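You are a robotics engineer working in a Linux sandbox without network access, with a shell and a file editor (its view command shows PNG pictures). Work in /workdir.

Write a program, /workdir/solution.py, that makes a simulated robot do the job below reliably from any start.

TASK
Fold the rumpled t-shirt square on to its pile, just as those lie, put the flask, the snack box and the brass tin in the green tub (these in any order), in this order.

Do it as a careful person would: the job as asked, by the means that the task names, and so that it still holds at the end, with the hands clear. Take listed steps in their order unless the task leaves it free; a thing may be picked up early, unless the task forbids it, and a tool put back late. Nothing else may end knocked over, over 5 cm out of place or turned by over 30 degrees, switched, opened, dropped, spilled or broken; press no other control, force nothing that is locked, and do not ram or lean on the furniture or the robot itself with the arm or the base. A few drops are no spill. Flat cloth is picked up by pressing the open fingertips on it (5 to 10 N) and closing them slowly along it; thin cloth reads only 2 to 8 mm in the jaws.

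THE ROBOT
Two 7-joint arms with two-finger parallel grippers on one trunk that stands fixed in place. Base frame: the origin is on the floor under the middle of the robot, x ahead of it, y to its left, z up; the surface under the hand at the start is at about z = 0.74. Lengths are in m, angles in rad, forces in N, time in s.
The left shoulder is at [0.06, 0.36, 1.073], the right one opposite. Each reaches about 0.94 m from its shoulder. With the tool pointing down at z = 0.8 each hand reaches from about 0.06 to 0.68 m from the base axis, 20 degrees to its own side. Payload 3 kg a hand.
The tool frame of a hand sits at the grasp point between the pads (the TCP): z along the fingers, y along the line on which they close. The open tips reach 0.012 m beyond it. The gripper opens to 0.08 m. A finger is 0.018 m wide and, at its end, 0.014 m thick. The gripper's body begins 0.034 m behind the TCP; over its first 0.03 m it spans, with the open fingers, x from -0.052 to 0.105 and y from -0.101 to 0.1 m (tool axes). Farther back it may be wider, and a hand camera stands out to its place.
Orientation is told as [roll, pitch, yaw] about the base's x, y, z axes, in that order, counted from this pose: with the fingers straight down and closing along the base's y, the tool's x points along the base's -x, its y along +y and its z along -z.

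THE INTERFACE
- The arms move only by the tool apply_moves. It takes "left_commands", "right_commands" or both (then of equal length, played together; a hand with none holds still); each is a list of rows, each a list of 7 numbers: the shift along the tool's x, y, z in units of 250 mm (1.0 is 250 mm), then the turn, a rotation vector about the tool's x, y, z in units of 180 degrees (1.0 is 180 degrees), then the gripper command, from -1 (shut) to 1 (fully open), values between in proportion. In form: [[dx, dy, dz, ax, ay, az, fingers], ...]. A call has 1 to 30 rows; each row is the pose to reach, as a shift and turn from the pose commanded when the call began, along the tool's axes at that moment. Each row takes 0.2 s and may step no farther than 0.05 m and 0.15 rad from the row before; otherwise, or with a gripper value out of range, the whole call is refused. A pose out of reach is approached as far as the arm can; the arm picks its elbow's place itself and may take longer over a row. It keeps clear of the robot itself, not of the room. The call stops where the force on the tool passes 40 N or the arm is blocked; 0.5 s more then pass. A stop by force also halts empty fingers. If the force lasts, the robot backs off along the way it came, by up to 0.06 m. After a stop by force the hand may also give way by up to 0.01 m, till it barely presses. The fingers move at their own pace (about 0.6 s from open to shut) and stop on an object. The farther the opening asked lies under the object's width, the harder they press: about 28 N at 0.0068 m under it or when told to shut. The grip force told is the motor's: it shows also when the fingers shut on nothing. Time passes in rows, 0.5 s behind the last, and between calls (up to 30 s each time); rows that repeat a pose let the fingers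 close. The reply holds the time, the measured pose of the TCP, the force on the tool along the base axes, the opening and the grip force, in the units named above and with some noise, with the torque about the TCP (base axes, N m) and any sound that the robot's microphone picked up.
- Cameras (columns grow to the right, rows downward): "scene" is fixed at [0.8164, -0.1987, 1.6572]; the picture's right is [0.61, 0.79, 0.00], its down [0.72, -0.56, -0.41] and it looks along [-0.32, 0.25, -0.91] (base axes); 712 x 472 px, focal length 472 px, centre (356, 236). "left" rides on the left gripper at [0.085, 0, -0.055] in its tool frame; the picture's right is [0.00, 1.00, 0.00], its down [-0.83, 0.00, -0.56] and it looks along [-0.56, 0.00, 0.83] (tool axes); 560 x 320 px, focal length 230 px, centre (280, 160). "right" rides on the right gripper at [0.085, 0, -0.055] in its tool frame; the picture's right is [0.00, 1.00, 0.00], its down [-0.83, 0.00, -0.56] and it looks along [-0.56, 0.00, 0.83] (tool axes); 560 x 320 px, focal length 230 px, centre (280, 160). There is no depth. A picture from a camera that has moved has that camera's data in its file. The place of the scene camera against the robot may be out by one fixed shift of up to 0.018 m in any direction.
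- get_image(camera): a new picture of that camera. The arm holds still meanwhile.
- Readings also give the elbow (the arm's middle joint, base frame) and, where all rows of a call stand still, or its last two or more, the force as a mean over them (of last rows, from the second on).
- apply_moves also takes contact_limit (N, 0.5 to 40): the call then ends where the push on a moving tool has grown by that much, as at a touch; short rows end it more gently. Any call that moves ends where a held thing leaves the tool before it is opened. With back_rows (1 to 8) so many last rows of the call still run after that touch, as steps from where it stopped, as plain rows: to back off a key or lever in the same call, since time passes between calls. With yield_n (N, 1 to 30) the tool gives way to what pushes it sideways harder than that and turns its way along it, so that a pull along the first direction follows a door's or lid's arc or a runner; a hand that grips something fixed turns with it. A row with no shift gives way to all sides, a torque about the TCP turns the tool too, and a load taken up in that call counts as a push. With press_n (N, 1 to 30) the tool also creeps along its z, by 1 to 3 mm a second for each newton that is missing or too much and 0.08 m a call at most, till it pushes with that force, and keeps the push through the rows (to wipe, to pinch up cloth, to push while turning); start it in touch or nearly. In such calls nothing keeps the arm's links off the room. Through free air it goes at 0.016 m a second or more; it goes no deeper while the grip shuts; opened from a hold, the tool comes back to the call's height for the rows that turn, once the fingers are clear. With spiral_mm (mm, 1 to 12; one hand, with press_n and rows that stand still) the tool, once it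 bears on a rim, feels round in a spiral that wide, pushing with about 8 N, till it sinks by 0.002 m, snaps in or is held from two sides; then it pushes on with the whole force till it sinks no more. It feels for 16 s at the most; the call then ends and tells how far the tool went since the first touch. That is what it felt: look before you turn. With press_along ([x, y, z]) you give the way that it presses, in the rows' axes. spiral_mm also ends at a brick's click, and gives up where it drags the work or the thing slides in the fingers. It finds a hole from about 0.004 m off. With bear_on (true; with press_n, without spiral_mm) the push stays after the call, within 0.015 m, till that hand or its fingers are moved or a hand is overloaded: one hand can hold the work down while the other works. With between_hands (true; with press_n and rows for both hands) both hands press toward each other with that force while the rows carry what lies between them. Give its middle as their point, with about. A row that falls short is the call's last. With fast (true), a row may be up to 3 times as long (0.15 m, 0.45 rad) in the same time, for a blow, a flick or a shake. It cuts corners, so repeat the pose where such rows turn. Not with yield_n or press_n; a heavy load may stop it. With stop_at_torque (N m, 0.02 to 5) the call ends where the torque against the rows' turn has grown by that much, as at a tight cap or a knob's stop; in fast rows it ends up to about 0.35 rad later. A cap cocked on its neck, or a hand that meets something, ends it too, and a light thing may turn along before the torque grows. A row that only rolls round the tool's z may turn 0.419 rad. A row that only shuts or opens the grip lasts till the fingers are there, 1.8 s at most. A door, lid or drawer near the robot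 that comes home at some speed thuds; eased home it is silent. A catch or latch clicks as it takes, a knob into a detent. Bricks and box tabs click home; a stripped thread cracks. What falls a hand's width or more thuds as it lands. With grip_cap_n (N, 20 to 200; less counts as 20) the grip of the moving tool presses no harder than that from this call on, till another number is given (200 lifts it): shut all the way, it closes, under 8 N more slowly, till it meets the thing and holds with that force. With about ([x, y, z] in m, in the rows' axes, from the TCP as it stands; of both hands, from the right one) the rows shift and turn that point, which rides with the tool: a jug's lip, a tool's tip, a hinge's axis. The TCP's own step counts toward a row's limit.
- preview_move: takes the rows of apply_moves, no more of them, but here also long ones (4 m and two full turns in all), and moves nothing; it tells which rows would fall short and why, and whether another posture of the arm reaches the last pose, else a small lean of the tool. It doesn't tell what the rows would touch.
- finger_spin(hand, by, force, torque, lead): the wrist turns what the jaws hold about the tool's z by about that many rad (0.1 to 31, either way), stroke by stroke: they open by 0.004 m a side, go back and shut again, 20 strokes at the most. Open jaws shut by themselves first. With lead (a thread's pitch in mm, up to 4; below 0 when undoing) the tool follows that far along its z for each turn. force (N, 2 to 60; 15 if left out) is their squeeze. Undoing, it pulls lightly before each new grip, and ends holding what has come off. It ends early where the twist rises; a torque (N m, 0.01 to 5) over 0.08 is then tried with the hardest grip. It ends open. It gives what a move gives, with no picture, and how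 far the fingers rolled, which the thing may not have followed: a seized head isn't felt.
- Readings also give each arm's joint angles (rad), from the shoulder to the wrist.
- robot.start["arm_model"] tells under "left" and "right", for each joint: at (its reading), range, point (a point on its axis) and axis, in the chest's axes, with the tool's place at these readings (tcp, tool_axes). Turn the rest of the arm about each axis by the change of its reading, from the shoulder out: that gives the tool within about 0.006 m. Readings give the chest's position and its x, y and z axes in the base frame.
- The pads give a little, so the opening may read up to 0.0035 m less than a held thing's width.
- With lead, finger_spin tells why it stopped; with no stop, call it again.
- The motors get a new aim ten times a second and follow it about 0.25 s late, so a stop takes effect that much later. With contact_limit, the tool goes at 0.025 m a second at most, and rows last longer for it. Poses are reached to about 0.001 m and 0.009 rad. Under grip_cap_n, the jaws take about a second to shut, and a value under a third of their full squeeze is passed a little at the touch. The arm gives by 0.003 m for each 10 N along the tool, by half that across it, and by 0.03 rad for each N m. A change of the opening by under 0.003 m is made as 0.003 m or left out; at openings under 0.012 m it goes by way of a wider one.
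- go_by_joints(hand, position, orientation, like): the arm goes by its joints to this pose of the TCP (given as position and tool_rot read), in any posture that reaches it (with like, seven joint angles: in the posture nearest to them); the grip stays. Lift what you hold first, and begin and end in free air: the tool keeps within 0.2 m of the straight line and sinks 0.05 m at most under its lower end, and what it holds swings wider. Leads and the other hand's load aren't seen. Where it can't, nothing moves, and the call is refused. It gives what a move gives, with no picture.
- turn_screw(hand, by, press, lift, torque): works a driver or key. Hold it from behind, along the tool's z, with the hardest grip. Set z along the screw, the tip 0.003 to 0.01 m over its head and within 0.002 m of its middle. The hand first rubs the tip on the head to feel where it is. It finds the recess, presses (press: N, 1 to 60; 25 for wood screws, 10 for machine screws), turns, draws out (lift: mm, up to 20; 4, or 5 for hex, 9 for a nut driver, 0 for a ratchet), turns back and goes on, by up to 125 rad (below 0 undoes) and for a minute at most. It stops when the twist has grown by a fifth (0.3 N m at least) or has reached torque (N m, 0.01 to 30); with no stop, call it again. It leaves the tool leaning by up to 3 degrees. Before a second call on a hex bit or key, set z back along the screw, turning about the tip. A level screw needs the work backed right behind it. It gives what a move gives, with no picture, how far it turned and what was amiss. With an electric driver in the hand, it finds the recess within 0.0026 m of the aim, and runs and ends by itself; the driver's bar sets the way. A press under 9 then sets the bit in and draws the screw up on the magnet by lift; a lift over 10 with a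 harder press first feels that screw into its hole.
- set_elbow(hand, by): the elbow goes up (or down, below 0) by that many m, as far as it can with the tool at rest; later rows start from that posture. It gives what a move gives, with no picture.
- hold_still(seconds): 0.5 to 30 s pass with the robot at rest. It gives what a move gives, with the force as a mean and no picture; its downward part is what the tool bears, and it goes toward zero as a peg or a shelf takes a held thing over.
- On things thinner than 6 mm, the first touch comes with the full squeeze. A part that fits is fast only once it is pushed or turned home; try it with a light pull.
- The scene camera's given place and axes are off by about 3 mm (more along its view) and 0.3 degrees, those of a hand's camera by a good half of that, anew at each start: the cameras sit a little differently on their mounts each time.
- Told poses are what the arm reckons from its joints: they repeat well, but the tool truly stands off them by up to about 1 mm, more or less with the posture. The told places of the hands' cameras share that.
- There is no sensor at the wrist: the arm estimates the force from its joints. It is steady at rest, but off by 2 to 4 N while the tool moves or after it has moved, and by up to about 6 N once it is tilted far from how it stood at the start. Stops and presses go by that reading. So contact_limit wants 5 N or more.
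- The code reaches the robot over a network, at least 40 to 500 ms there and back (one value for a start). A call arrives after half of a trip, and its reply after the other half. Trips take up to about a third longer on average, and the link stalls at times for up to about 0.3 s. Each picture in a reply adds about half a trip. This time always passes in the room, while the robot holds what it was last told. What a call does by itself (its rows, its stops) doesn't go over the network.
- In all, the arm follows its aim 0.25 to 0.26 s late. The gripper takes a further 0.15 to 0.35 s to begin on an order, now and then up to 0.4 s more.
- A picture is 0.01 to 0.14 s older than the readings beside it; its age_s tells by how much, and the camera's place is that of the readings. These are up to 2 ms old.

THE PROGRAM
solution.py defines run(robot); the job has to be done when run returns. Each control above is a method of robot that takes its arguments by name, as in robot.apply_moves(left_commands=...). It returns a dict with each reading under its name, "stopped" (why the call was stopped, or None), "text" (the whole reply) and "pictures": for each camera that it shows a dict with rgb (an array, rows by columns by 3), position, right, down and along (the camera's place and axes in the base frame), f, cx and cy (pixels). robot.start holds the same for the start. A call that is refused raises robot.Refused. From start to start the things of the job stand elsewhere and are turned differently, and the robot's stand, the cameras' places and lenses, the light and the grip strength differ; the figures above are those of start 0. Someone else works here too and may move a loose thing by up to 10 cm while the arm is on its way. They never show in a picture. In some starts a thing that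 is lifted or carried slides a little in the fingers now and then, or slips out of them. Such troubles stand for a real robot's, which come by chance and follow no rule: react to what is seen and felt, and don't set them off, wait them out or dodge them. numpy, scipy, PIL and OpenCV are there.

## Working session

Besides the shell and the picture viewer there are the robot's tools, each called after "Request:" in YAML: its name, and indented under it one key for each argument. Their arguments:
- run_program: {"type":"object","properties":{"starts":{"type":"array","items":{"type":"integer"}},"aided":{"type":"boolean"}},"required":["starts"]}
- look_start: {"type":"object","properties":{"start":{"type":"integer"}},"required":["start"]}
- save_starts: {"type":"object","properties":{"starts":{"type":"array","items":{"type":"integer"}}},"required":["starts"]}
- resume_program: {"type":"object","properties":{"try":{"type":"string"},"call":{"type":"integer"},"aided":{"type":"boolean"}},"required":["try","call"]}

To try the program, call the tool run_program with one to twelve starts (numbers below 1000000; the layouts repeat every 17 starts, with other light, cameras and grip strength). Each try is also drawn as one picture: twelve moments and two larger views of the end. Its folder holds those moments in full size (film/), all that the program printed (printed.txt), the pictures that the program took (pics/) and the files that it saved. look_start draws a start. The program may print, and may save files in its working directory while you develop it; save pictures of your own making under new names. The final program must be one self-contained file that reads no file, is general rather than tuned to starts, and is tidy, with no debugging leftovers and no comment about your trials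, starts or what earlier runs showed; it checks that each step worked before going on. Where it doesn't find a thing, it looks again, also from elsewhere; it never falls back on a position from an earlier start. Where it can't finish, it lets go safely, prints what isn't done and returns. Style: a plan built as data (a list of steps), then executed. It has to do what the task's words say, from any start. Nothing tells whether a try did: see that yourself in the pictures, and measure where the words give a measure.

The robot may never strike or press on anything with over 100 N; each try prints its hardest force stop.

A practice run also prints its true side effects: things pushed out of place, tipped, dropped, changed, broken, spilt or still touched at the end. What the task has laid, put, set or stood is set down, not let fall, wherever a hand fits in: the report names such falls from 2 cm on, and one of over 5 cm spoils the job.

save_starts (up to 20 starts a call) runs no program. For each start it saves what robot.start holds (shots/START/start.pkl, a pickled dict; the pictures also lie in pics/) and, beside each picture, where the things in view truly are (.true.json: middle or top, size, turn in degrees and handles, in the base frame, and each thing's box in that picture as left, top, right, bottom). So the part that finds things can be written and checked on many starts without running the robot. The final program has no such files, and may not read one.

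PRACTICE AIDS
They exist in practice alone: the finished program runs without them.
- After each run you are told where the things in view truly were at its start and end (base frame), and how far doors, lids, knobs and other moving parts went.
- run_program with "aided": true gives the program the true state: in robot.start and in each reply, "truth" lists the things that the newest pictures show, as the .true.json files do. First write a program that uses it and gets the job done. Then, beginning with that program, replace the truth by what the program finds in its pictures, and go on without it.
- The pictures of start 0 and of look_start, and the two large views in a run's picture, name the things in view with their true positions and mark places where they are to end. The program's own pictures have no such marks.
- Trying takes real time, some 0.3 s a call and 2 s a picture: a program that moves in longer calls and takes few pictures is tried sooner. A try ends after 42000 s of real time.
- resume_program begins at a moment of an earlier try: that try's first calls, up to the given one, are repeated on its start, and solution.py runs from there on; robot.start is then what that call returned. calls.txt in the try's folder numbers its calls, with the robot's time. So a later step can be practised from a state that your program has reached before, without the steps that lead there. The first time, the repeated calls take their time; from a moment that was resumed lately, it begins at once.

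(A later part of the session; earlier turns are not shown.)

```bash
cd /workdir && ls && wc -l src/*.py dev/*.py
```

```text
__pycache__
build.sh
dev
pics
runs
shots
solution.py
src
start0
view
   418 src/1_arms.py
   141 src/2_sight.py
   204 src/3_shirt.py
   314 src/4_things.py
   302 src/5_cloth.py
    12 dev/cat.py
    10 dev/data.py
    12 dev/e_end.py
    27 dev/e_full.py
    16 dev/e_push.py
     5 dev/e_survey.py
     6 dev/fake.py
    14 dev/fits.py
    19 dev/fitview.py
    41 dev/hook.py
    24 dev/k_cloth.py
    24 dev/k_cloth_v.py
    13 dev/k_end.py
    12 dev/k_things.py
    95 dev/kin.py
     5 dev/lay.py
    25 dev/looks.py
    25 dev/ortho.py
    13 dev/pv.py
    23 dev/sheet.py
  1379 dev/sol.py
    17 dev/top.py
    12 dev/tr.py
   132 dev/xlib.py
  3340 total
```

```bash
cd /workdir && cat src/1_arms.py
```

```text
"""Fold a rumpled t-shirt on to its pile, then put a flask, a snack box and a tin in a tub."""
import itertools
from collections import namedtuple

import cv2
import numpy as np
from scipy import ndimage
from scipy.spatial.transform import Rotation

TABLE = 0.74
HANDS = ("left", "right")
SIDE = {"left": 1, "right": -1}
QUARTER = np.pi / 2
WIDE_OPEN = 0.08


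class Trouble(Exception):
    """A step did not work out."""


def unit(angle):
    return np.array([np.cos(angle), np.sin(angle)])


def bearing(vector):
    return np.arctan2(vector[1], vector[0])


def wrap(angle, period=2 * np.pi):
    return (angle + period / 2) % period - period / 2


def length(vectors):
    return np.linalg.norm(vectors, axis=-1)


def spun(vectors, angle):
    return np.asarray(vectors) @ np.array([unit(angle), unit(angle + QUARTER)])


class Box(namedtuple("Box", "centre heading sides")):
    """A rectangle on the table. Its first side runs along the heading."""

    def gap(self, xy):
        """Distance of points from the rectangle, below zero inside it."""
        over = np.abs(spun(xy - self.centre, -self.heading)) - np.asarray(self.sides) / 2
        return length(np.maximum(over, 0)) + np.minimum(over.max(axis=-1), 0)

    def rim(self, margin=0.0):
        """The corners and the middles of the sides, in order."""
        ring = np.array([[1, 1], [0, 1], [-1, 1], [-1, 0], [-1, -1], [0, -1], [1, -1], [1, 0]])
        return self.centre + spun(ring * (np.asarray(self.sides) / 2 + margin), self.heading)


# ---------------------------------------------------------------------------------------------
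# Poses and kinematics. A "way" is [x, y, z, yaw, tilt x, tilt y, opening]: the tool points down,
# is turned by yaw and is then tipped so that the fingers point along the tilt vector.
# ---------------------------------------------------------------------------------------------

FINGERS_DOWN = np.diag([-1.0, 1.0, -1.0])
CAMERA_ON_TOOL = np.array([0.085, 0.0, -0.055])
HAND_CORNERS = np.array([[x, y, -0.034] for x in (-0.035, 0.035) for y in (-0.101, 0.101)]
                        + [[-0.052, 0, -0.034], [0.105, 0.02, -0.034], [0.105, -0.02, -0.034]])
HAND_BALLS = np.array([[0, y, -0.074, 0.04] for y in (-0.068, -0.034, 0, 0.034, 0.068)]
                      + [[0, y, -0.003, 0.015] for y in (-0.042, 0.042)]
                      + [[0.085, 0, -0.055, 0.028], [0, 0, -0.125, 0.05], [0, 0, -0.18, 0.052],
                         [0, 0, -0.24, 0.052]])
LINK_RADII = [0.075, 0.08, 0.07, 0.065, 0.07, 0.075]
BALL_RADII = np.r_[HAND_BALLS[:, 3], LINK_RADII]


def way(xy, z, yaw=0.0, tilt=(0.0, 0.0), opening=WIDE_OPEN):
    return np.array([xy[0], xy[1], z, yaw, tilt[0], tilt[1], opening], float)


def axes_of(ways):
    """The tool's axes, as the columns of a matrix, for each way."""
    flat = np.reshape(ways, (-1, 7))
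    zero = np.zeros(len(flat))
    tilt = Rotation.from_rotvec(np.c_[flat[:, 5], -flat[:, 4], zero])
    yaw = Rotation.from_rotvec(np.c_[zero, zero, flat[:, 3]])
    return ((tilt * yaw).as_matrix() @ FINGERS_DOWN).reshape(np.shape(ways)[:-1] + (3, 3))


def way_of(position, axes, like):
    """The way of a measured pose, with the opening of `like` and the yaw nearest to its yaw."""
    fingers = axes[:, 2]
    tilt = fingers[:2] * np.arccos(np.clip(-fingers[2], -1, 1)) / max(length(fingers[:2]), 1e-9)
    level = Rotation.from_rotvec([-tilt[1], tilt[0], 0]).as_matrix() @ axes
    yaw = like[3] + wrap(bearing(-level[:2, 0]) - like[3])
    return way(position, position[2], yaw, tilt, like[6])


def tips_at(xy, height, yaw, tilt, opening):
    """Ways that have the fingertips over xy, their lowest corner that high over the table."""
    poses = np.zeros(np.shape(height) + (7,))
    poses[..., :2], poses[..., 2], poses[..., 3], poses[..., 4:6] = xy, TABLE + height, yaw, tilt
    poses[..., 6] = opening
    axes = axes_of(poses)
    poses[..., :3] -= 0.012 * axes[..., 2]
    poses[..., 2] += np.abs(axes[..., 2, :2]) @ [0.009, opening / 2 + 0.014]
    return poses


def subdivided(paths, step, turn):
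    """Paths of equally many ways, filled in alike so that no step is too long. First ways go."""
    filled = {hand: [] for hand in paths}
    for k in range(1, next(iter(paths.values())).shape[-2]):
        gaps = {hand: path[..., k, :] - path[..., k - 1, :] for hand, path in paths.items()}
        need = max(max(length(gap[..., :3]).max() / step, length(gap[..., 3:6]).max() / turn)
                   for gap in gaps.values())
        count = max(1, int(np.ceil(need - 1e-6)))
        for hand, path in paths.items():
            for i in range(count):
                point = path[..., k, :] - gaps[hand] * (count - 1 - i) / count
                point[..., 6] = path[..., k, 6]
                filled[hand].append(point)
    return {hand: np.stack(points, axis=-2) for hand, points in filled.items()}


class Arm:
    """Kinematics of one arm, for many postures at once."""

    def __init__(self, model, chest):
        self.rest = np.array(model["at"])
        self.low, self.high = np.array(model["range"]).T
        self.points = np.array(model["point"]) + chest
        self.axes = np.array(model["axis"])
        self.tcp = np.array(model["tcp"]) + chest
        self.tool = np.array(model["tool_axes"]).T
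        self.shoulder = self.points[0]

    def forward(self, joints):
        """Joint points, joint axes, TCP and tool axes."""
        count = len(joints)
        spins = Rotation.from_rotvec(((joints - self.rest)[..., None] * self.axes).reshape(-1, 3))
        spins = spins.as_matrix().reshape(count, 7, 3, 3)
        turn, shift = np.tile(np.eye(3), (count, 1, 1)), np.zeros((count, 3))
        points, axes = np.empty((2, count, 7, 3))
        for k in range(7):
            points[:, k] = turn @ self.points[k] + shift
            axes[:, k] = turn @ self.axes[k]
            turn = turn @ spins[:, k]
            shift = points[:, k] - turn @ self.points[k]
        return points, axes, turn @ self.tcp + shift, turn @ self.tool

    def follow(self, joints, ways, rounds=2):
        """The postures that the least joint motion leads to, and what they miss the ways by."""
        goal = axes_of(ways)
        for done in range(rounds + 1):
            points, axes, tcp, tool = self.forward(joints)
            twist = Rotation.from_matrix(goal @ tool.transpose(0, 2, 1)).as_rotvec()
            error = np.c_[ways[:, :3] - tcp, 0.3 * twist]
            if done == rounds:
                return joints, length(error)
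            columns = np.concatenate([np.cross(axes, tcp[:, None] - points), 0.3 * axes], axis=2)
            square = columns.transpose(0, 2, 1) @ columns + 2e-5 * np.eye(6)
            change = (columns @ np.linalg.solve(square, error[..., None]))[..., 0]
            change /= np.maximum(1, np.abs(change).max(axis=1, keepdims=True) / 0.5)
            joints = np.clip(joints + change, self.low, self.high)

    def posture(self, ways, swivel):
        """Postures at the ways with the elbow up, and swung aside by `swivel`."""
        azimuth = np.arctan2(ways[:, 1] - self.shoulder[1], ways[:, 0] - self.shoulder[0])
        sense = np.sign(self.axes[0, 2])
        joints = np.tile([0.0, 0.15, 0.0, 2.05, 0.0, 0.95, 0.0], (len(ways), 1))
        joints[:, 0], joints[:, 2] = sense * azimuth - swivel, swivel
        joints[:, 6] = np.clip(sense * (azimuth - ways[:, 3]), self.low[6], self.high[6])
        return self.follow(joints, ways, rounds=8)[0]

    def balls(self, joints):
        """Centres of the balls that stand for the arm, and the hand's lowest corners."""
        points, _, tcp, tool = self.forward(joints)
        shoulder, elbow, wrist = points[:, 0], points[:, 3], points[:, 5]
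        links = [(shoulder + elbow) / 2] + [elbow + (wrist - elbow) * k / 4 for k in range(5)]
        hand = tcp[:, None] + HAND_BALLS[:, :3] @ tool.transpose(0, 2, 1)
        corners = tcp[:, None] + HAND_CORNERS @ tool.transpose(0, 2, 1)
        return np.concatenate([hand, np.stack(links, axis=1)], axis=1), corners

    def rehearse(self, joints, paths, obstacles, wall):
        """For each path: a cost of strain and of nearness to the room, and the balls' track."""
        strain, track = np.zeros(len(joints)), []
        for k in range(paths.shape[1]):
            before = joints
            joints, miss = self.follow(joints, paths[:, k])
            balls, corners = self.balls(joints)
            margin = np.minimum(joints - self.low, self.high - joints).min(axis=1)
            room = np.min([corners[..., 2].min(axis=1) - TABLE,
                           (balls[:, 8:, 2] - BALL_RADII[8:]).min(axis=1) - TABLE,
                           wall - (balls[..., 0] + BALL_RADII).max(axis=1)], axis=0)
            for box, top in obstacles:
                for points, radii in ((balls, BALL_RADII), (corners, 0.0)):
                    aside = np.maximum(box.gap(points[..., :2]), 0)
                    gap = np.hypot(aside, np.maximum(points[..., 2] - top, 0)) - radii
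                    room = np.minimum(room, gap.min(axis=1))
            strain = np.maximum(strain, np.maximum(0, miss - 0.001) / 0.0005
                                + np.maximum(0, 0.25 - margin) / 0.03
                                + np.maximum(0, 0.95 - joints[:, 3]) / 0.05
                                + np.maximum(0, np.abs(joints - before).max(axis=1) - 0.45) / 0.1
                                + np.maximum(0, 0.008 - room) / 0.0008)
            track.append(balls)
        return strain, np.stack(track, axis=1)

    def reach_tilt(self, ways):
        """The tilt to add, away from the shoulder or toward it, that keeps the wrist in range."""
        flat = ways.reshape(-1, 7)
        out = flat[:, :2] - self.shoulder[:2]
        span = length(out)[:, None]
        out = out / span
        extra = np.linspace(-0.6, 1.2, 91)
        lean = (flat[:, 4:6] * out).sum(axis=1)[:, None] + extra
        ahead = span - 0.207 * np.sin(lean) - 0.088 * np.cos(lean)
        above = flat[:, 2:3] - self.shoulder[2] + 0.207 * np.cos(lean) - 0.088 * np.sin(lean)
        excess = np.maximum(0, np.hypot(ahead, above) - 0.685) + np.maximum(0, 0.27 - ahead)
        best = extra[np.argmin(100 * excess + np.abs(extra), axis=1)]
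        return (best[:, None] * out).reshape(ways.shape[:-1] + (2,))


# ---------------------------------------------------------------------------------------------
# The robot: moves that are rehearsed on the model first, and pictures.
# ---------------------------------------------------------------------------------------------

HOME = {"left": np.array([0.50, 0.34, 1.03]), "right": np.array([0.50, -0.34, 1.03])}
SWIVELS = (0.0, -0.7, 0.7)
SWINGS = (0.0, 0.75)
TOO_COSTLY = 10.0
VIEWING_RINGS = ((0.25, 0.95), (0.33, 0.8), (0.41, 0.69), (0.48, 0.58))

Option = namedtuple("Option", "legs cost")
# postures: a working arm's joints at its home; for an idle arm, how far it is swung out
Choice = namedtuple("Choice", "legs postures cost")


def usable_yaws(hand, yaw, period):
    """The yaws, alike but for whole periods, that the hand's wrist can take at its home."""
    yaws = yaw + period * np.arange(-24, 25)
    return yaws[(-SIDE[hand] * yaws > -1.9) & (-SIDE[hand] * yaws < 3.65)]


class Rig:
    """Moves the hands along ways. Between jobs each hand waits at its home."""

    def __init__(self, robot):
        self.robot = robot
        self.reading = robot.start
        chest = np.array(robot.start["chest position"])
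        self.arms = {hand: Arm(robot.start["arm_model"][hand], chest) for hand in HANDS}
        self.aim = {hand: way((0, 0), 0, opening=self.width(hand)) for hand in HANDS}
        self.swung = dict.fromkeys(HANDS, 0.0)
        self.obstacles = {}
        self.wall = np.inf
        for hand in HANDS:
            self.aim[hand] = self.measured(hand)

    def width(self, hand):
        return self.reading[hand + "_width"]

    def force(self, hand):
        return np.array(self.reading[hand + "_wrist_force"])

    def joints(self, hand):
        return np.array(self.reading[hand + "_joint angles"])

    def measured(self, hand):
        axes = Rotation.from_euler("xyz", self.reading[hand + "_tool_rot"]).as_matrix() @ FINGERS_DOWN
        return way_of(np.array(self.reading[hand + "_position"]), axes, self.aim[hand])

    def picture(self, camera):
        return self.robot.get_image(camera=camera)["pictures"][camera]

    def move(self, paths, step=0.045, **options):
        """Play the hands' ways together. Tells whether the moves ran to their end."""
        paths = {hand: np.vstack([self.aim[hand], path]) for hand, path in paths.items()}
        rows = subdivided(paths, step, 0.135)
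        for first in range(0, len(next(iter(rows.values()))), 30):
            parts = {hand: ways[first:first + 30] for hand, ways in rows.items()}
            commands = {hand + "_commands": self.commands(hand, ways) for hand, ways in parts.items()}
            self.reading = self.robot.apply_moves(**commands, **options)
            ended = bool(self.reading["stopped"])
            for hand, ways in parts.items():
                self.aim[hand] = ways[-1].copy()
                miss = self.measured(hand) - ways[-1]
                ended |= bool(length(miss[:3]) > 0.012 or length(miss[3:6]) > 0.1)
            if ended:
                for hand in parts:
                    self.aim[hand] = self.measured(hand)
                return False
        return True

    def commands(self, hand, ways):
        axes = axes_of(self.aim[hand])
        shifts = (ways[:, :3] - self.aim[hand][:3]) @ axes / 0.25
        turns = Rotation.from_matrix(axes.T @ axes_of(ways)).as_rotvec() / np.pi
        return np.c_[shifts, turns, np.clip(ways[:, 6] / 0.04 - 1, -1, 1)].tolist()

    def changed(self, hand, shift=(0, 0, 0), opening=None):
        """The hand's present way, shifted or with another opening."""
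        pose = self.aim[hand].copy()
        pose[:3] += shift
        pose[6] = pose[6] if opening is None else opening
        return pose

    def raised(self, hand, pose):
        """Ways that lead from a pose up and over to the hand's home."""
        up, home = pose.copy(), pose.copy()
        out = pose[..., :2] - self.arms[hand].shoulder[:2]
        up[..., :2] += out * np.maximum(0, 0.38 / length(out) - 1)[..., None]
        up[..., 2] = np.maximum(pose[..., 2], HOME[hand][2] - 0.06)
        up[..., 4:6] += self.arms[hand].reach_tilt(up)
        home[..., :3], home[..., 4:6] = HOME[hand], 0
        return np.stack([up, home], axis=-2)

    def waiting(self, hand, swing=0.0):
        """The hand's way at its home, or swung outward from there about the shoulder."""
        shoulder, swing = self.arms[hand].shoulder[:2], swing * SIDE[hand]
        return way(shoulder + spun(HOME[hand][:2] - shoulder, swing), HOME[hand][2],
                   self.aim[hand][3] + swing - self.swung[hand] * SIDE[hand], opening=self.aim[hand][6])

    def swing_out(self, hand, swing):
        if swing != self.swung[hand]:
            self.move({hand: [self.waiting(hand, part) for part in np.linspace(self.swung[hand], swing, 4)[1:]]})
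            self.swung[hand] = swing

    def go_home(self):
        away = [hand for hand in HANDS
                if not self.swung[hand] and length(self.aim[hand][:3] - HOME[hand]) > 0.01]
        if away and not self.move({hand: self.raised(hand, self.aim[hand]) for hand in away}):
            for hand in away:
                self.move({hand: self.raised(hand, self.aim[hand])})

    def ranked(self, hand, options, ways, obstacles):
        """The hand's best options, each as cost, legs, first posture and the track of its balls."""
        arm = self.arms[hand]
        index, swivel = (grid.ravel() for grid in np.meshgrid(np.arange(len(options)), SWIVELS))
        joints = arm.posture(ways[index, 0], swivel)
        cost, track = arm.rehearse(joints, ways[index, 1:], obstacles, self.wall)
        cost += np.array([option.cost for option in options])[index] + 0.3 * np.abs(swivel)
        return [(cost[k], options[index[k]].legs, joints[k], track[k]) for k in np.argsort(cost)[:60]]

    def choose(self, options, ignore=()):
        """Of each hand's options, the legs and first posture that strain least and keep clear."""
        obstacles = [shape for name, shape in self.obstacles.items() if name not in ignore]
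        paths = {}
        for hand, listed in options.items():
            ways = np.array([np.vstack(option.legs) for option in listed])
            way_in = self.raised(hand, ways[:, 0])[:, [1, 1, 0]]
            paths[hand] = np.concatenate([way_in, ways, self.raised(hand, ways[:, -1])], axis=1)
        ranks = {hand: self.ranked(hand, options[hand], ways, obstacles)
                 for hand, ways in subdivided(paths, 0.06, 0.3).items()}
        for hand in set(HANDS) - set(options):
            arm = self.arms[hand]
            ranks[hand] = [(0.3 * abs(swing - self.swung[hand]), None, swing,
                            arm.balls(arm.posture(self.waiting(hand, swing)[None], 0))[0]) for swing in SWINGS]
        least, best = np.inf, None
        for left, right in itertools.product(ranks["left"], ranks["right"]):
            if left[0] + right[0] < least:
                gaps = length(left[3][:, :, None] - right[3][:, None]) - BALL_RADII - BALL_RADII[:, None]
                cost = left[0] + right[0] + max(0, 0.04 - gaps.min()) / 0.004
                if cost < least:
                    least, best = cost, dict(zip(HANDS, (left, right)))
        return Choice({hand: best[hand][1] for hand in options}, {hand: best[hand][2] for hand in HANDS}, least)

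    def begin(self, choice):
        """Take up the chosen postures at home, and go to the first way of the first leg."""
        if choice.cost > TOO_COSTLY:
            raise Trouble("no safe way for the arms")
        self.go_home()
        paths = {}
        for hand in HANDS:
            self.swing_out(hand, 0.0 if hand in choice.legs else choice.postures[hand])
        for hand, legs in choice.legs.items():
            up, home = self.raised(hand, legs[0][0])
            self.take_posture(hand, home, choice.postures[hand])
            paths[hand] = [up, legs[0][0]]
        if not self.move(paths):
            raise Trouble("an arm was stopped on its way")

    def take_posture(self, hand, home, joints):
        if np.abs(joints - self.joints(hand))[:6].max() < 0.15:
            self.move({hand: [np.r_[home[:6], self.aim[hand][6]]]})
            return
        try:
            self.reading = self.robot.go_by_joints(hand=hand, position=home[:3].tolist(),
                                                   orientation=[0.0, 0.0, float(wrap(home[3]))],
                                                   like=joints.tolist())
        except self.robot.Refused as refusal:
            raise Trouble(f"the {hand} arm could not take up its posture") from refusal
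        self.aim[hand] = np.r_[home[:6], self.aim[hand][6]]
        if length(self.measured(hand)[:3] - home[:3]) > 0.012:
            self.aim[hand] = self.measured(hand)
            raise Trouble(f"the {hand} arm was stopped on its way")

    def play(self, choice, leg, **options):
        return self.move({hand: legs[leg] for hand, legs in choice.legs.items()}, **options)

    def look_down(self, spots, height, hands=HANDS, period=np.pi):
        """Pictures of the spots from above, by the hand that gets there best."""
        choices = []
        for hand in hands:
            out = np.array(spots) - self.arms[hand].shoulder[:2]
            span = length(out)[:, None]
            options = []
            for yaw, ring in itertools.product(usable_yaws(hand, 0.0, period), VIEWING_RINGS):
                aside = out / span * (span - np.clip(span, *ring))
                ways = np.array([way(xy - shift, TABLE + height, yaw, shift / height - 0.43 * unit(yaw))
                                 for xy, shift in zip(spots, aside)])
                ways[:, :3] -= axes_of(ways) @ CAMERA_ON_TOOL
                options.append(Option([pose[None] for pose in ways],
                                      abs(yaw - self.aim[hand][3]) / 4 + 6 * length(aside).max() / height))
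            choices.append(self.choose({hand: options}))
        choice = min(choices, key=lambda option: option.cost)
        hand, = choice.legs
        self.begin(choice)
        pictures = [self.picture(hand)]
        for leg in range(1, len(spots)):
            self.play(choice, leg)
            pictures.append(self.picture(hand))
        return pictures
```

```bash
cd /workdir && cat src/2_sight.py src/3_shirt.py
```

```text
# ---------------------------------------------------------------------------------------------
# Finding the table and the rigid things.
# ---------------------------------------------------------------------------------------------

COLOURS = {"yellow": (27, 60, 0.48), "green": (95, 160, 0.3), "red": (-12, 21, 0.52),
           "blue": (211, 240, 0.47), "table": (172, 228, 0.1)}
ROWS_ABOVE_FINGERS = 210
TABLE_SIZE = np.array([0.72, 1.40])

# patch: length and width of the coloured top; coloured: how far down the colour reaches
Kind = namedtuple("Kind", "colour patch coloured sides height")
KINDS = {"tub": Kind("green", (0.20, 0.17), 0.05, (0.20, 0.17), 0.05),
         "flask": Kind("blue", (0.034, 0.034), 0.02, (0.05, 0.05), 0.135),
         "snack box": Kind("red", (0.088, 0.053), 0.0, (0.088, 0.053), 0.036),
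         "brass tin": Kind("yellow", (0.048, 0.047), 0.04, (0.054, 0.054), 0.044),
         "pile": Kind("yellow", (0.216, 0.178), 0.03, (0.229, 0.189), 0.042)}


def colour_mask(picture, colour):
    low, high, saturation = COLOURS[colour]
    smooth = cv2.GaussianBlur(np.ascontiguousarray(picture["rgb"]), (0, 0), 0.7)
    hsv = cv2.cvtColor(smooth, cv2.COLOR_RGB2HSV_FULL)
    hue = (hsv[..., 0] * (360 / 256) - low) % 360
    return (hue <= high - low) & (hsv[..., 1] > 255 * saturation) & (hsv[..., 2] > 14)


def on_plane(picture, pixels, z):
    """Where the pixels' rays meet a level plane."""
    across = (pixels[:, :1] + 0.5 - picture["cx"]) / picture["f"]
    below = (pixels[:, 1:] + 0.5 - picture["cy"]) / picture["f"]
    rays = across * picture["right"] + below * picture["down"] + np.array(picture["along"])
    eye = np.array(picture["position"])
    return eye[:2] + rays[:, :2] * (z - eye[2]) / np.minimum(rays[:, 2:], -1e-3)


def in_picture(picture, xy, z):
    """Column and row at which the points show."""
    rays = np.concatenate([xy, np.full(xy.shape[:-1] + (1,), z)], axis=-1) - picture["position"]
    scale = picture["f"] / np.maximum(rays @ picture["along"], 1e-3)
    return (picture["cx"] - 0.5 + scale * (rays @ picture["right"]),
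            picture["cy"] - 0.5 + scale * (rays @ picture["down"]))


def whole_blobs(picture, colour, rows=ROWS_ABOVE_FINGERS):
    """Outlines of the patches of a colour that the picture's edges do not cut."""
    mask = colour_mask(picture, colour)[:rows].astype(np.uint8)
    mask = cv2.morphologyEx(mask, cv2.MORPH_OPEN, np.ones((3, 3), np.uint8))
    mask = cv2.morphologyEx(mask, cv2.MORPH_CLOSE, np.ones((3, 3), np.uint8))
    outlines = cv2.findContours(mask, cv2.RETR_EXTERNAL, cv2.CHAIN_APPROX_NONE)[0]
    return [outline[:, 0] for outline in outlines if len(outline) > 16 and outline.min() > 0
            and (outline[:, 0].max(axis=0) < np.array(mask.shape[::-1]) - 1).all()]


def top_face(picture, outline, top, depth):
    """The least rectangle round the top of an upright thing whose outline includes its sides."""
    eye = np.array(picture["position"])
    angles = np.arange(720) * np.pi / 360
    reach = ((on_plane(picture, outline, top) - eye[:2]) @ unit(angles)).max(axis=0)
    reach = np.where(reach > 0, reach, reach * (1 + depth / (eye[2] - top))).reshape(4, -1)
    sides = reach[:2] + reach[2:]
    k = np.argmin(sides.prod(axis=0))
    shift = (reach[:2, k] - reach[2:, k]) / 2
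    centre = eye[:2] + shift[0] * unit(angles[k]) + shift[1] * unit(angles[k] + QUARTER)
    heading = angles[k] + QUARTER * (sides[1, k] > sides[0, k])
    return Box(centre, wrap(heading, np.pi), np.sort(sides[:, k])[::-1])


def find_thing(pictures, name, floor=TABLE, rows=ROWS_ABOVE_FINGERS):
    """The best match for a rigid thing in the pictures, or None."""
    kind, matches = KINDS[name], []
    top = floor + kind.height
    for picture in pictures:
        eye = np.array(picture["position"])
        for outline in whole_blobs(picture, kind.colour, rows):
            box = top_face(picture, outline, top, kind.coloured)
            error = np.abs(box.sides / kind.patch - 1).max()
            slant = length(box.centre - eye[:2]) / (eye[2] - top)
            if name == "pile":
                area = cv2.contourArea(on_plane(picture, outline, top).astype(np.float32))
                error += 3 * max(0, 0.92 - area / box.sides.prod())
            if error < (0.2 if name == "pile" else 0.45) and slant < 1.5:
                matches.append((error + 0.3 * slant, len(matches), box._replace(sides=kind.sides)))
    return min(matches)[2] if matches else None


class Map:
    """The table as seen from straight above, put together from pictures."""

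    def __init__(self, pictures, low, high, cell, z=TABLE + 0.003):
        self.low, self.cell = np.array(low, float), cell
        self.shape = tuple(np.round((np.array(high) - low) / cell).astype(int))
        self.points = self.low + cell * np.stack(np.indices(self.shape), axis=-1)
        self.seen = np.zeros(self.shape, bool)
        self.views = []
        nearest = np.full(self.shape, np.inf)
        for picture in pictures:
            u, v = in_picture(picture, self.points, z)
            distance = length(self.points - picture["position"][:2])
            better = (distance < nearest) & (v > 0) & (v < ROWS_ABOVE_FINGERS) \
                & (u > 0) & (u < picture["rgb"].shape[1] - 1)
            nearest[better] = distance[better]
            self.seen |= better
            self.views.append((picture, u.astype(np.float32), v.astype(np.float32), better))

    def layer(self, values_of):
        layer = np.zeros(self.shape, np.float32)
        for picture, u, v, where in self.views:
            layer[where] = cv2.remap(values_of(picture).astype(np.float32), u, v, cv2.INTER_LINEAR)[where]
        return layer

    def coloured(self, colour):
        return self.layer(lambda picture: colour_mask(picture, colour)) > 0.5

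    def cells(self, xy):
        return (np.asarray(xy) - self.low) / self.cell

    def sample(self, layer, xy):
        return ndimage.map_coordinates(layer.astype(np.float32), self.cells(xy).T, order=1)

    def filled(self, polygon):
        image = np.zeros(self.shape, np.uint8)
        if len(polygon) > 2:
            corners = np.round(16 * self.cells(polygon)[:, ::-1]).astype(np.int32)
            cv2.fillPoly(image, [corners], 1, shift=4)
        return image.view(bool)


def find_table(pictures):
    """The table's low and high corner, from its near and left edges."""
    plan = Map(pictures, (0.1, -1.2), (0.8, 0.8), 0.005, TABLE)
    top = ndimage.binary_opening(plan.coloured("table"), iterations=3)
    labels, count = ndimage.label(top)
    if not count:
        return None
    top = labels == np.argmax(np.bincount(labels[top]))
    near = np.percentile(top.argmax(axis=0)[top.any(axis=0)], 30)
    left = top.shape[1] - 1 - np.percentile(top[:, ::-1].argmax(axis=1)[top.any(axis=1)], 40)
    near, left = plan.low + plan.cell * np.array([near, left])
    return np.array([near, left - TABLE_SIZE[1]]), np.array([near + TABLE_SIZE[0], left])


# ---------------------------------------------------------------------------------------------
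# Seeing the shirt. Its pattern is given as (across, down) from the middle of the neck's edge.
# ---------------------------------------------------------------------------------------------

HALF_PATTERN = np.array([[0.048, -0.01], [0.13, 0.028], [0.25, 0.085], [0.197, 0.175],
                         [0.157, 0.16], [0.156, 0.41]])
PATTERN = np.vstack([[[0, 0]], HALF_PATTERN, HALF_PATTERN[::-1] * [-1, 1]])
PATTERN_MIDDLE = np.array([0.0, 0.19])
SLEEVE, HEM = HALF_PATTERN[2], HALF_PATTERN[5]
FRONT_SEAM = np.c_[0.058 * np.sin(np.linspace(-1.25, 1.25, 31)),
                   0.076 * np.cos(np.linspace(-1.25, 1.25, 31)) ** 0.9 - 0.022]


def cut(polygon, normal, offset):
    """The part of a polygon on the side of a line that the normal points away from."""
    beyond = polygon @ normal - offset
    kept = []
    for k in range(len(polygon)):
        if (beyond[k - 1] <= 0) != (beyond[k] <= 0):
            kept.append(polygon[k] + (polygon[k - 1] - polygon[k]) * beyond[k] / (beyond[k] - beyond[k - 1]))
        if beyond[k] <= 0:
            kept.append(polygon[k])
    return np.array(kept).reshape(-1, 2)


class Lie:
    """The pattern laid on the table, with at most one straight crease."""

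    def __init__(self, values):
        self.values = np.array(values, float)
        self.middle, self.heading = self.values[:2], self.values[2]
        self.normal = unit(self.values[3])
        self.offset = self.values[4] + self.normal @ self.middle
        self.axes = np.array([unit(self.heading - QUARTER), unit(self.heading)])
        self.match = 0.0

    def spread(self, points):
        """Where points of the pattern would lie without the crease."""
        return self.middle + (np.asarray(points) - PATTERN_MIDDLE) @ self.axes

    def beyond(self, xy):
        return xy @ self.normal - self.offset

    def place(self, points):
        xy = self.spread(points)
        return xy - 2 * np.maximum(0, self.beyond(xy))[..., None] * self.normal

    def beneath(self, xy):
        """The points of the pattern that lie at a spot, one for each layer there."""
        both = np.array([xy, xy - 2 * self.beyond(xy) * self.normal])
        points = (both - self.middle) @ self.axes.T + PATTERN_MIDDLE
        return [point for point in points
                if cv2.pointPolygonTest(PATTERN.astype(np.float32), tuple(point), True) > -0.012]

    def layers(self, plan):
        outline = self.spread(PATTERN)
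        flap = cut(outline, -self.normal, -self.offset)
        flap = flap - 2 * self.beyond(flap)[:, None] * self.normal
        return plan.filled(cut(outline, self.normal, self.offset)), plan.filled(flap)

    def compare(self, plan, cloth):
        body, flap = self.layers(plan)
        both = (body | flap) & plan.seen
        self.match = np.count_nonzero(both & cloth) / max(1, np.count_nonzero(both | cloth))
        return self


class Sight:
    """What the cameras show of the shirt."""

    def __init__(self, pictures, low, high, leave_out):
        plan = Map(pictures, low, high, 0.004)
        points = plan.points[self.largest(plan, leave_out)]
        if len(points):
            low, high = np.maximum(low, points.min(axis=0) - 0.1), np.minimum(high, points.max(axis=0) + 0.1)
        self.fine, self.coarse = (Map(pictures, low, high, cell) for cell in (0.002, 0.004))
        self.cloth, self.coarse_cloth = (self.largest(plan, leave_out) for plan in (self.fine, self.coarse))
        self.points = self.fine.points[self.cloth]
        self.area = len(self.points) * self.fine.cell ** 2
        self.whole = self.area > 0.012 and not (ndimage.binary_dilation(self.cloth) & ~self.fine.seen).any()

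    @staticmethod
    def largest(plan, leave_out):
        cloth = plan.coloured("yellow")
        for polygon in leave_out:
            cloth &= ~plan.filled(polygon)
        cloth = np.pad(ndimage.binary_opening(cloth), 1, mode="edge")
        labels, count = ndimage.label(ndimage.binary_closing(cloth)[1:-1, 1:-1])
        if not count:
            return labels > 0
        return ndimage.binary_fill_holes(labels == np.argmax(np.bincount(labels[labels > 0])))

    def extent(self):
        """The least rectangle round the cloth, its long side first."""
        centre, sides, degrees = cv2.minAreaRect(self.outline().astype(np.float32))
        return Box(np.array(centre), np.radians(degrees) + QUARTER * (sides[1] > sides[0]), np.sort(sides)[::-1])

    def outline(self):
        found = cv2.findContours(self.cloth.astype(np.uint8), cv2.RETR_EXTERNAL, cv2.CHAIN_APPROX_NONE)[0]
        return self.fine.low + self.fine.cell * max(found, key=len)[:, 0, ::-1]

    def creases(self):
        """The longest straight stretches of the hull, as (direction of the normal, a point)."""
        hull = cv2.convexHull(self.outline().astype(np.float32))
        hull = cv2.approxPolyDP(hull, 0.012, True)[:, 0].astype(float)
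        lines = []
        for start, end in zip(hull, np.roll(hull, -1, axis=0)):
            normal = bearing(end - start) + QUARTER
            normal += np.pi * (unit(normal) @ (start - hull.mean(axis=0)) < 0)
            lines.append((length(end - start), normal, (start + end) / 2))
        return [line[1:] for line in sorted(lines, key=lambda line: -line[0])[:4]]

    def guesses(self, normal, point):
        """For each heading, the place where the pattern best fits the cloth and its mirror image."""
        count, cell = 128, 0.008
        origin = (self.points.mean(axis=0) + point) / 2 - count * cell / 2
        grid = origin + cell * np.stack(np.indices((count, count)), axis=-1).reshape(-1, 2)
        mirrored = grid - 2 * np.maximum(0, (grid - point) @ unit(normal))[:, None] * unit(normal)
        target = np.fft.rfft2(self.fine.sample(self.cloth, mirrored).reshape(count, count))
        for heading in np.arange(48) * np.pi / 24:
            outline = Lie([0, 0, heading, 0, 0]).spread(PATTERN) / cell + count // 2
            stamp = cv2.fillPoly(np.zeros((count, count), np.uint8), [np.int32(np.round(outline[:, ::-1]))], 1)
            overlap = np.fft.irfft2(target * np.conj(np.fft.rfft2(np.fft.ifftshift(stamp))))
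            middle = origin + cell * np.argwhere(overlap > overlap.max() - 4).mean(axis=0)
            yield Lie([*middle, heading, normal, (point - middle) @ unit(normal)])

    def refined(self, lie, free, sizes):
        """Pattern search on the first `free` values."""
        scale = np.array([1, 1, 4, 4, 1.0])
        for size in sizes:
            for _ in range(12):
                before = lie
                for k, sign in itertools.product(range(free), (1, -1)):
                    values = lie.values + sign * size * scale * np.eye(5)[k]
                    values[4] -= (values[:2] - lie.middle) @ lie.normal
                    trial = Lie(values).compare(self.coarse, self.coarse_cloth)
                    lie = trial if trial.match > lie.match else lie
                if lie is before:
                    break
        return lie

    def best_of(self, guesses, keep, free):
        guesses = [lie.compare(self.coarse, self.coarse_cloth) for lie in guesses]
        guesses = sorted(guesses, key=lambda lie: -lie.match)[:keep]
        rough = sorted((self.refined(lie, free, (0.016, 0.008)) for lie in guesses), key=lambda lie: -lie.match)
        return max((self.refined(lie, free, (0.004, 0.002, 0.001)) for lie in rough[:5]),
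                   key=lambda lie: lie.match)

    def fit(self):
        """The best flat lie and the best lie with one crease."""
        middle = self.points.mean(axis=0)
        flat = self.best_of([Lie([*middle, heading, 0, 1]) for heading in np.arange(24) * np.pi / 12], 4, 3)
        creased = [lie for crease in self.creases() for lie in self.guesses(*crease)]
        return flat, self.best_of(creased, 48, 5)

    def foothold(self, target, closing, along=0.044, across=0.016, strict=0.0):
        """The point nearest to the target at which both fingertips stand on the cloth.

        Shifts along the line on which the fingers close count `strict` times more.
        """
        corners = np.array([[1, 1], [1, -1], [-1, -1], [-1, 1]]) * [along / 2, across / 2]
        corners = corners @ np.array([unit(closing), unit(closing + QUARTER)]) / self.fine.cell
        kernel = cv2.fillPoly(np.zeros((41, 41), np.uint8), [np.int32(np.round(corners[:, ::-1] + 20))], 1)
        room = self.fine.points[cv2.erode(self.cloth.astype(np.uint8), kernel, borderValue=0) > 0]
        if not len(room):
            raise Trouble("no cloth to pinch")
        return room[np.argmin(length(room - target) + strict * np.abs((room - target) @ unit(closing)))]

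    def tips(self):
        """Corners that stick out of the outline, most prominent first, with their directions."""
        outline = self.outline()
        hull = cv2.convexHull(outline.astype(np.float32))[:, 0].astype(float)
        rated = []
        for point in hull:
            around = self.points[length(self.points - point) < 0.07]
            rated.append((len(around), point, bearing(point - around.mean(axis=0))))
        tips = []
        for _, point, direction in sorted(rated, key=lambda entry: entry[0]):
            if all(length(point - other) > 0.05 for other, _ in tips):
                tips.append((point, direction))
        return tips


def find_collar(picture, neck, heading, z, search=0.016):
    """Look for the deep seam of the collar's front: its contrast, and the neck's place by it."""
    rgb = picture["rgb"].astype(np.float32)
    shade = np.log(cv2.GaussianBlur(rgb[..., 0] + rgb[..., 1], (0, 0), 0.6) + 1)
    shade[~colour_mask(picture, "yellow")] = np.nan
    normals = spun(np.gradient(FRONT_SEAM, axis=0), QUARTER)
    normals *= 0.0045 / length(normals)[:, None]
    offsets = np.arange(-search, search + 1e-6, 0.0015)
    necks = neck + np.array(list(itertools.product(offsets, offsets)))
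    best = (0.0, neck)
    for turn, stretch in itertools.product(np.linspace(-0.2, 0.2, 5), (0.85, 0.93, 1.0)):
        lines = np.stack([FRONT_SEAM, FRONT_SEAM + normals, FRONT_SEAM - normals]) * [stretch, 1]
        u, v = in_picture(picture, necks[:, None, None] + spun(lines, heading + turn - QUARTER), z)
        values = ndimage.map_coordinates(shade, [v, u], order=1, cval=np.nan)
        contrast = np.nan_to_num(np.minimum(values[:, 1], values[:, 2]) - values[:, 0], nan=-0.03)
        score = np.clip(contrast, -0.03, 0.1).mean(axis=1)
        if score.max() > best[0]:
            best = (score.max(), necks[score.argmax()])
    return best
```

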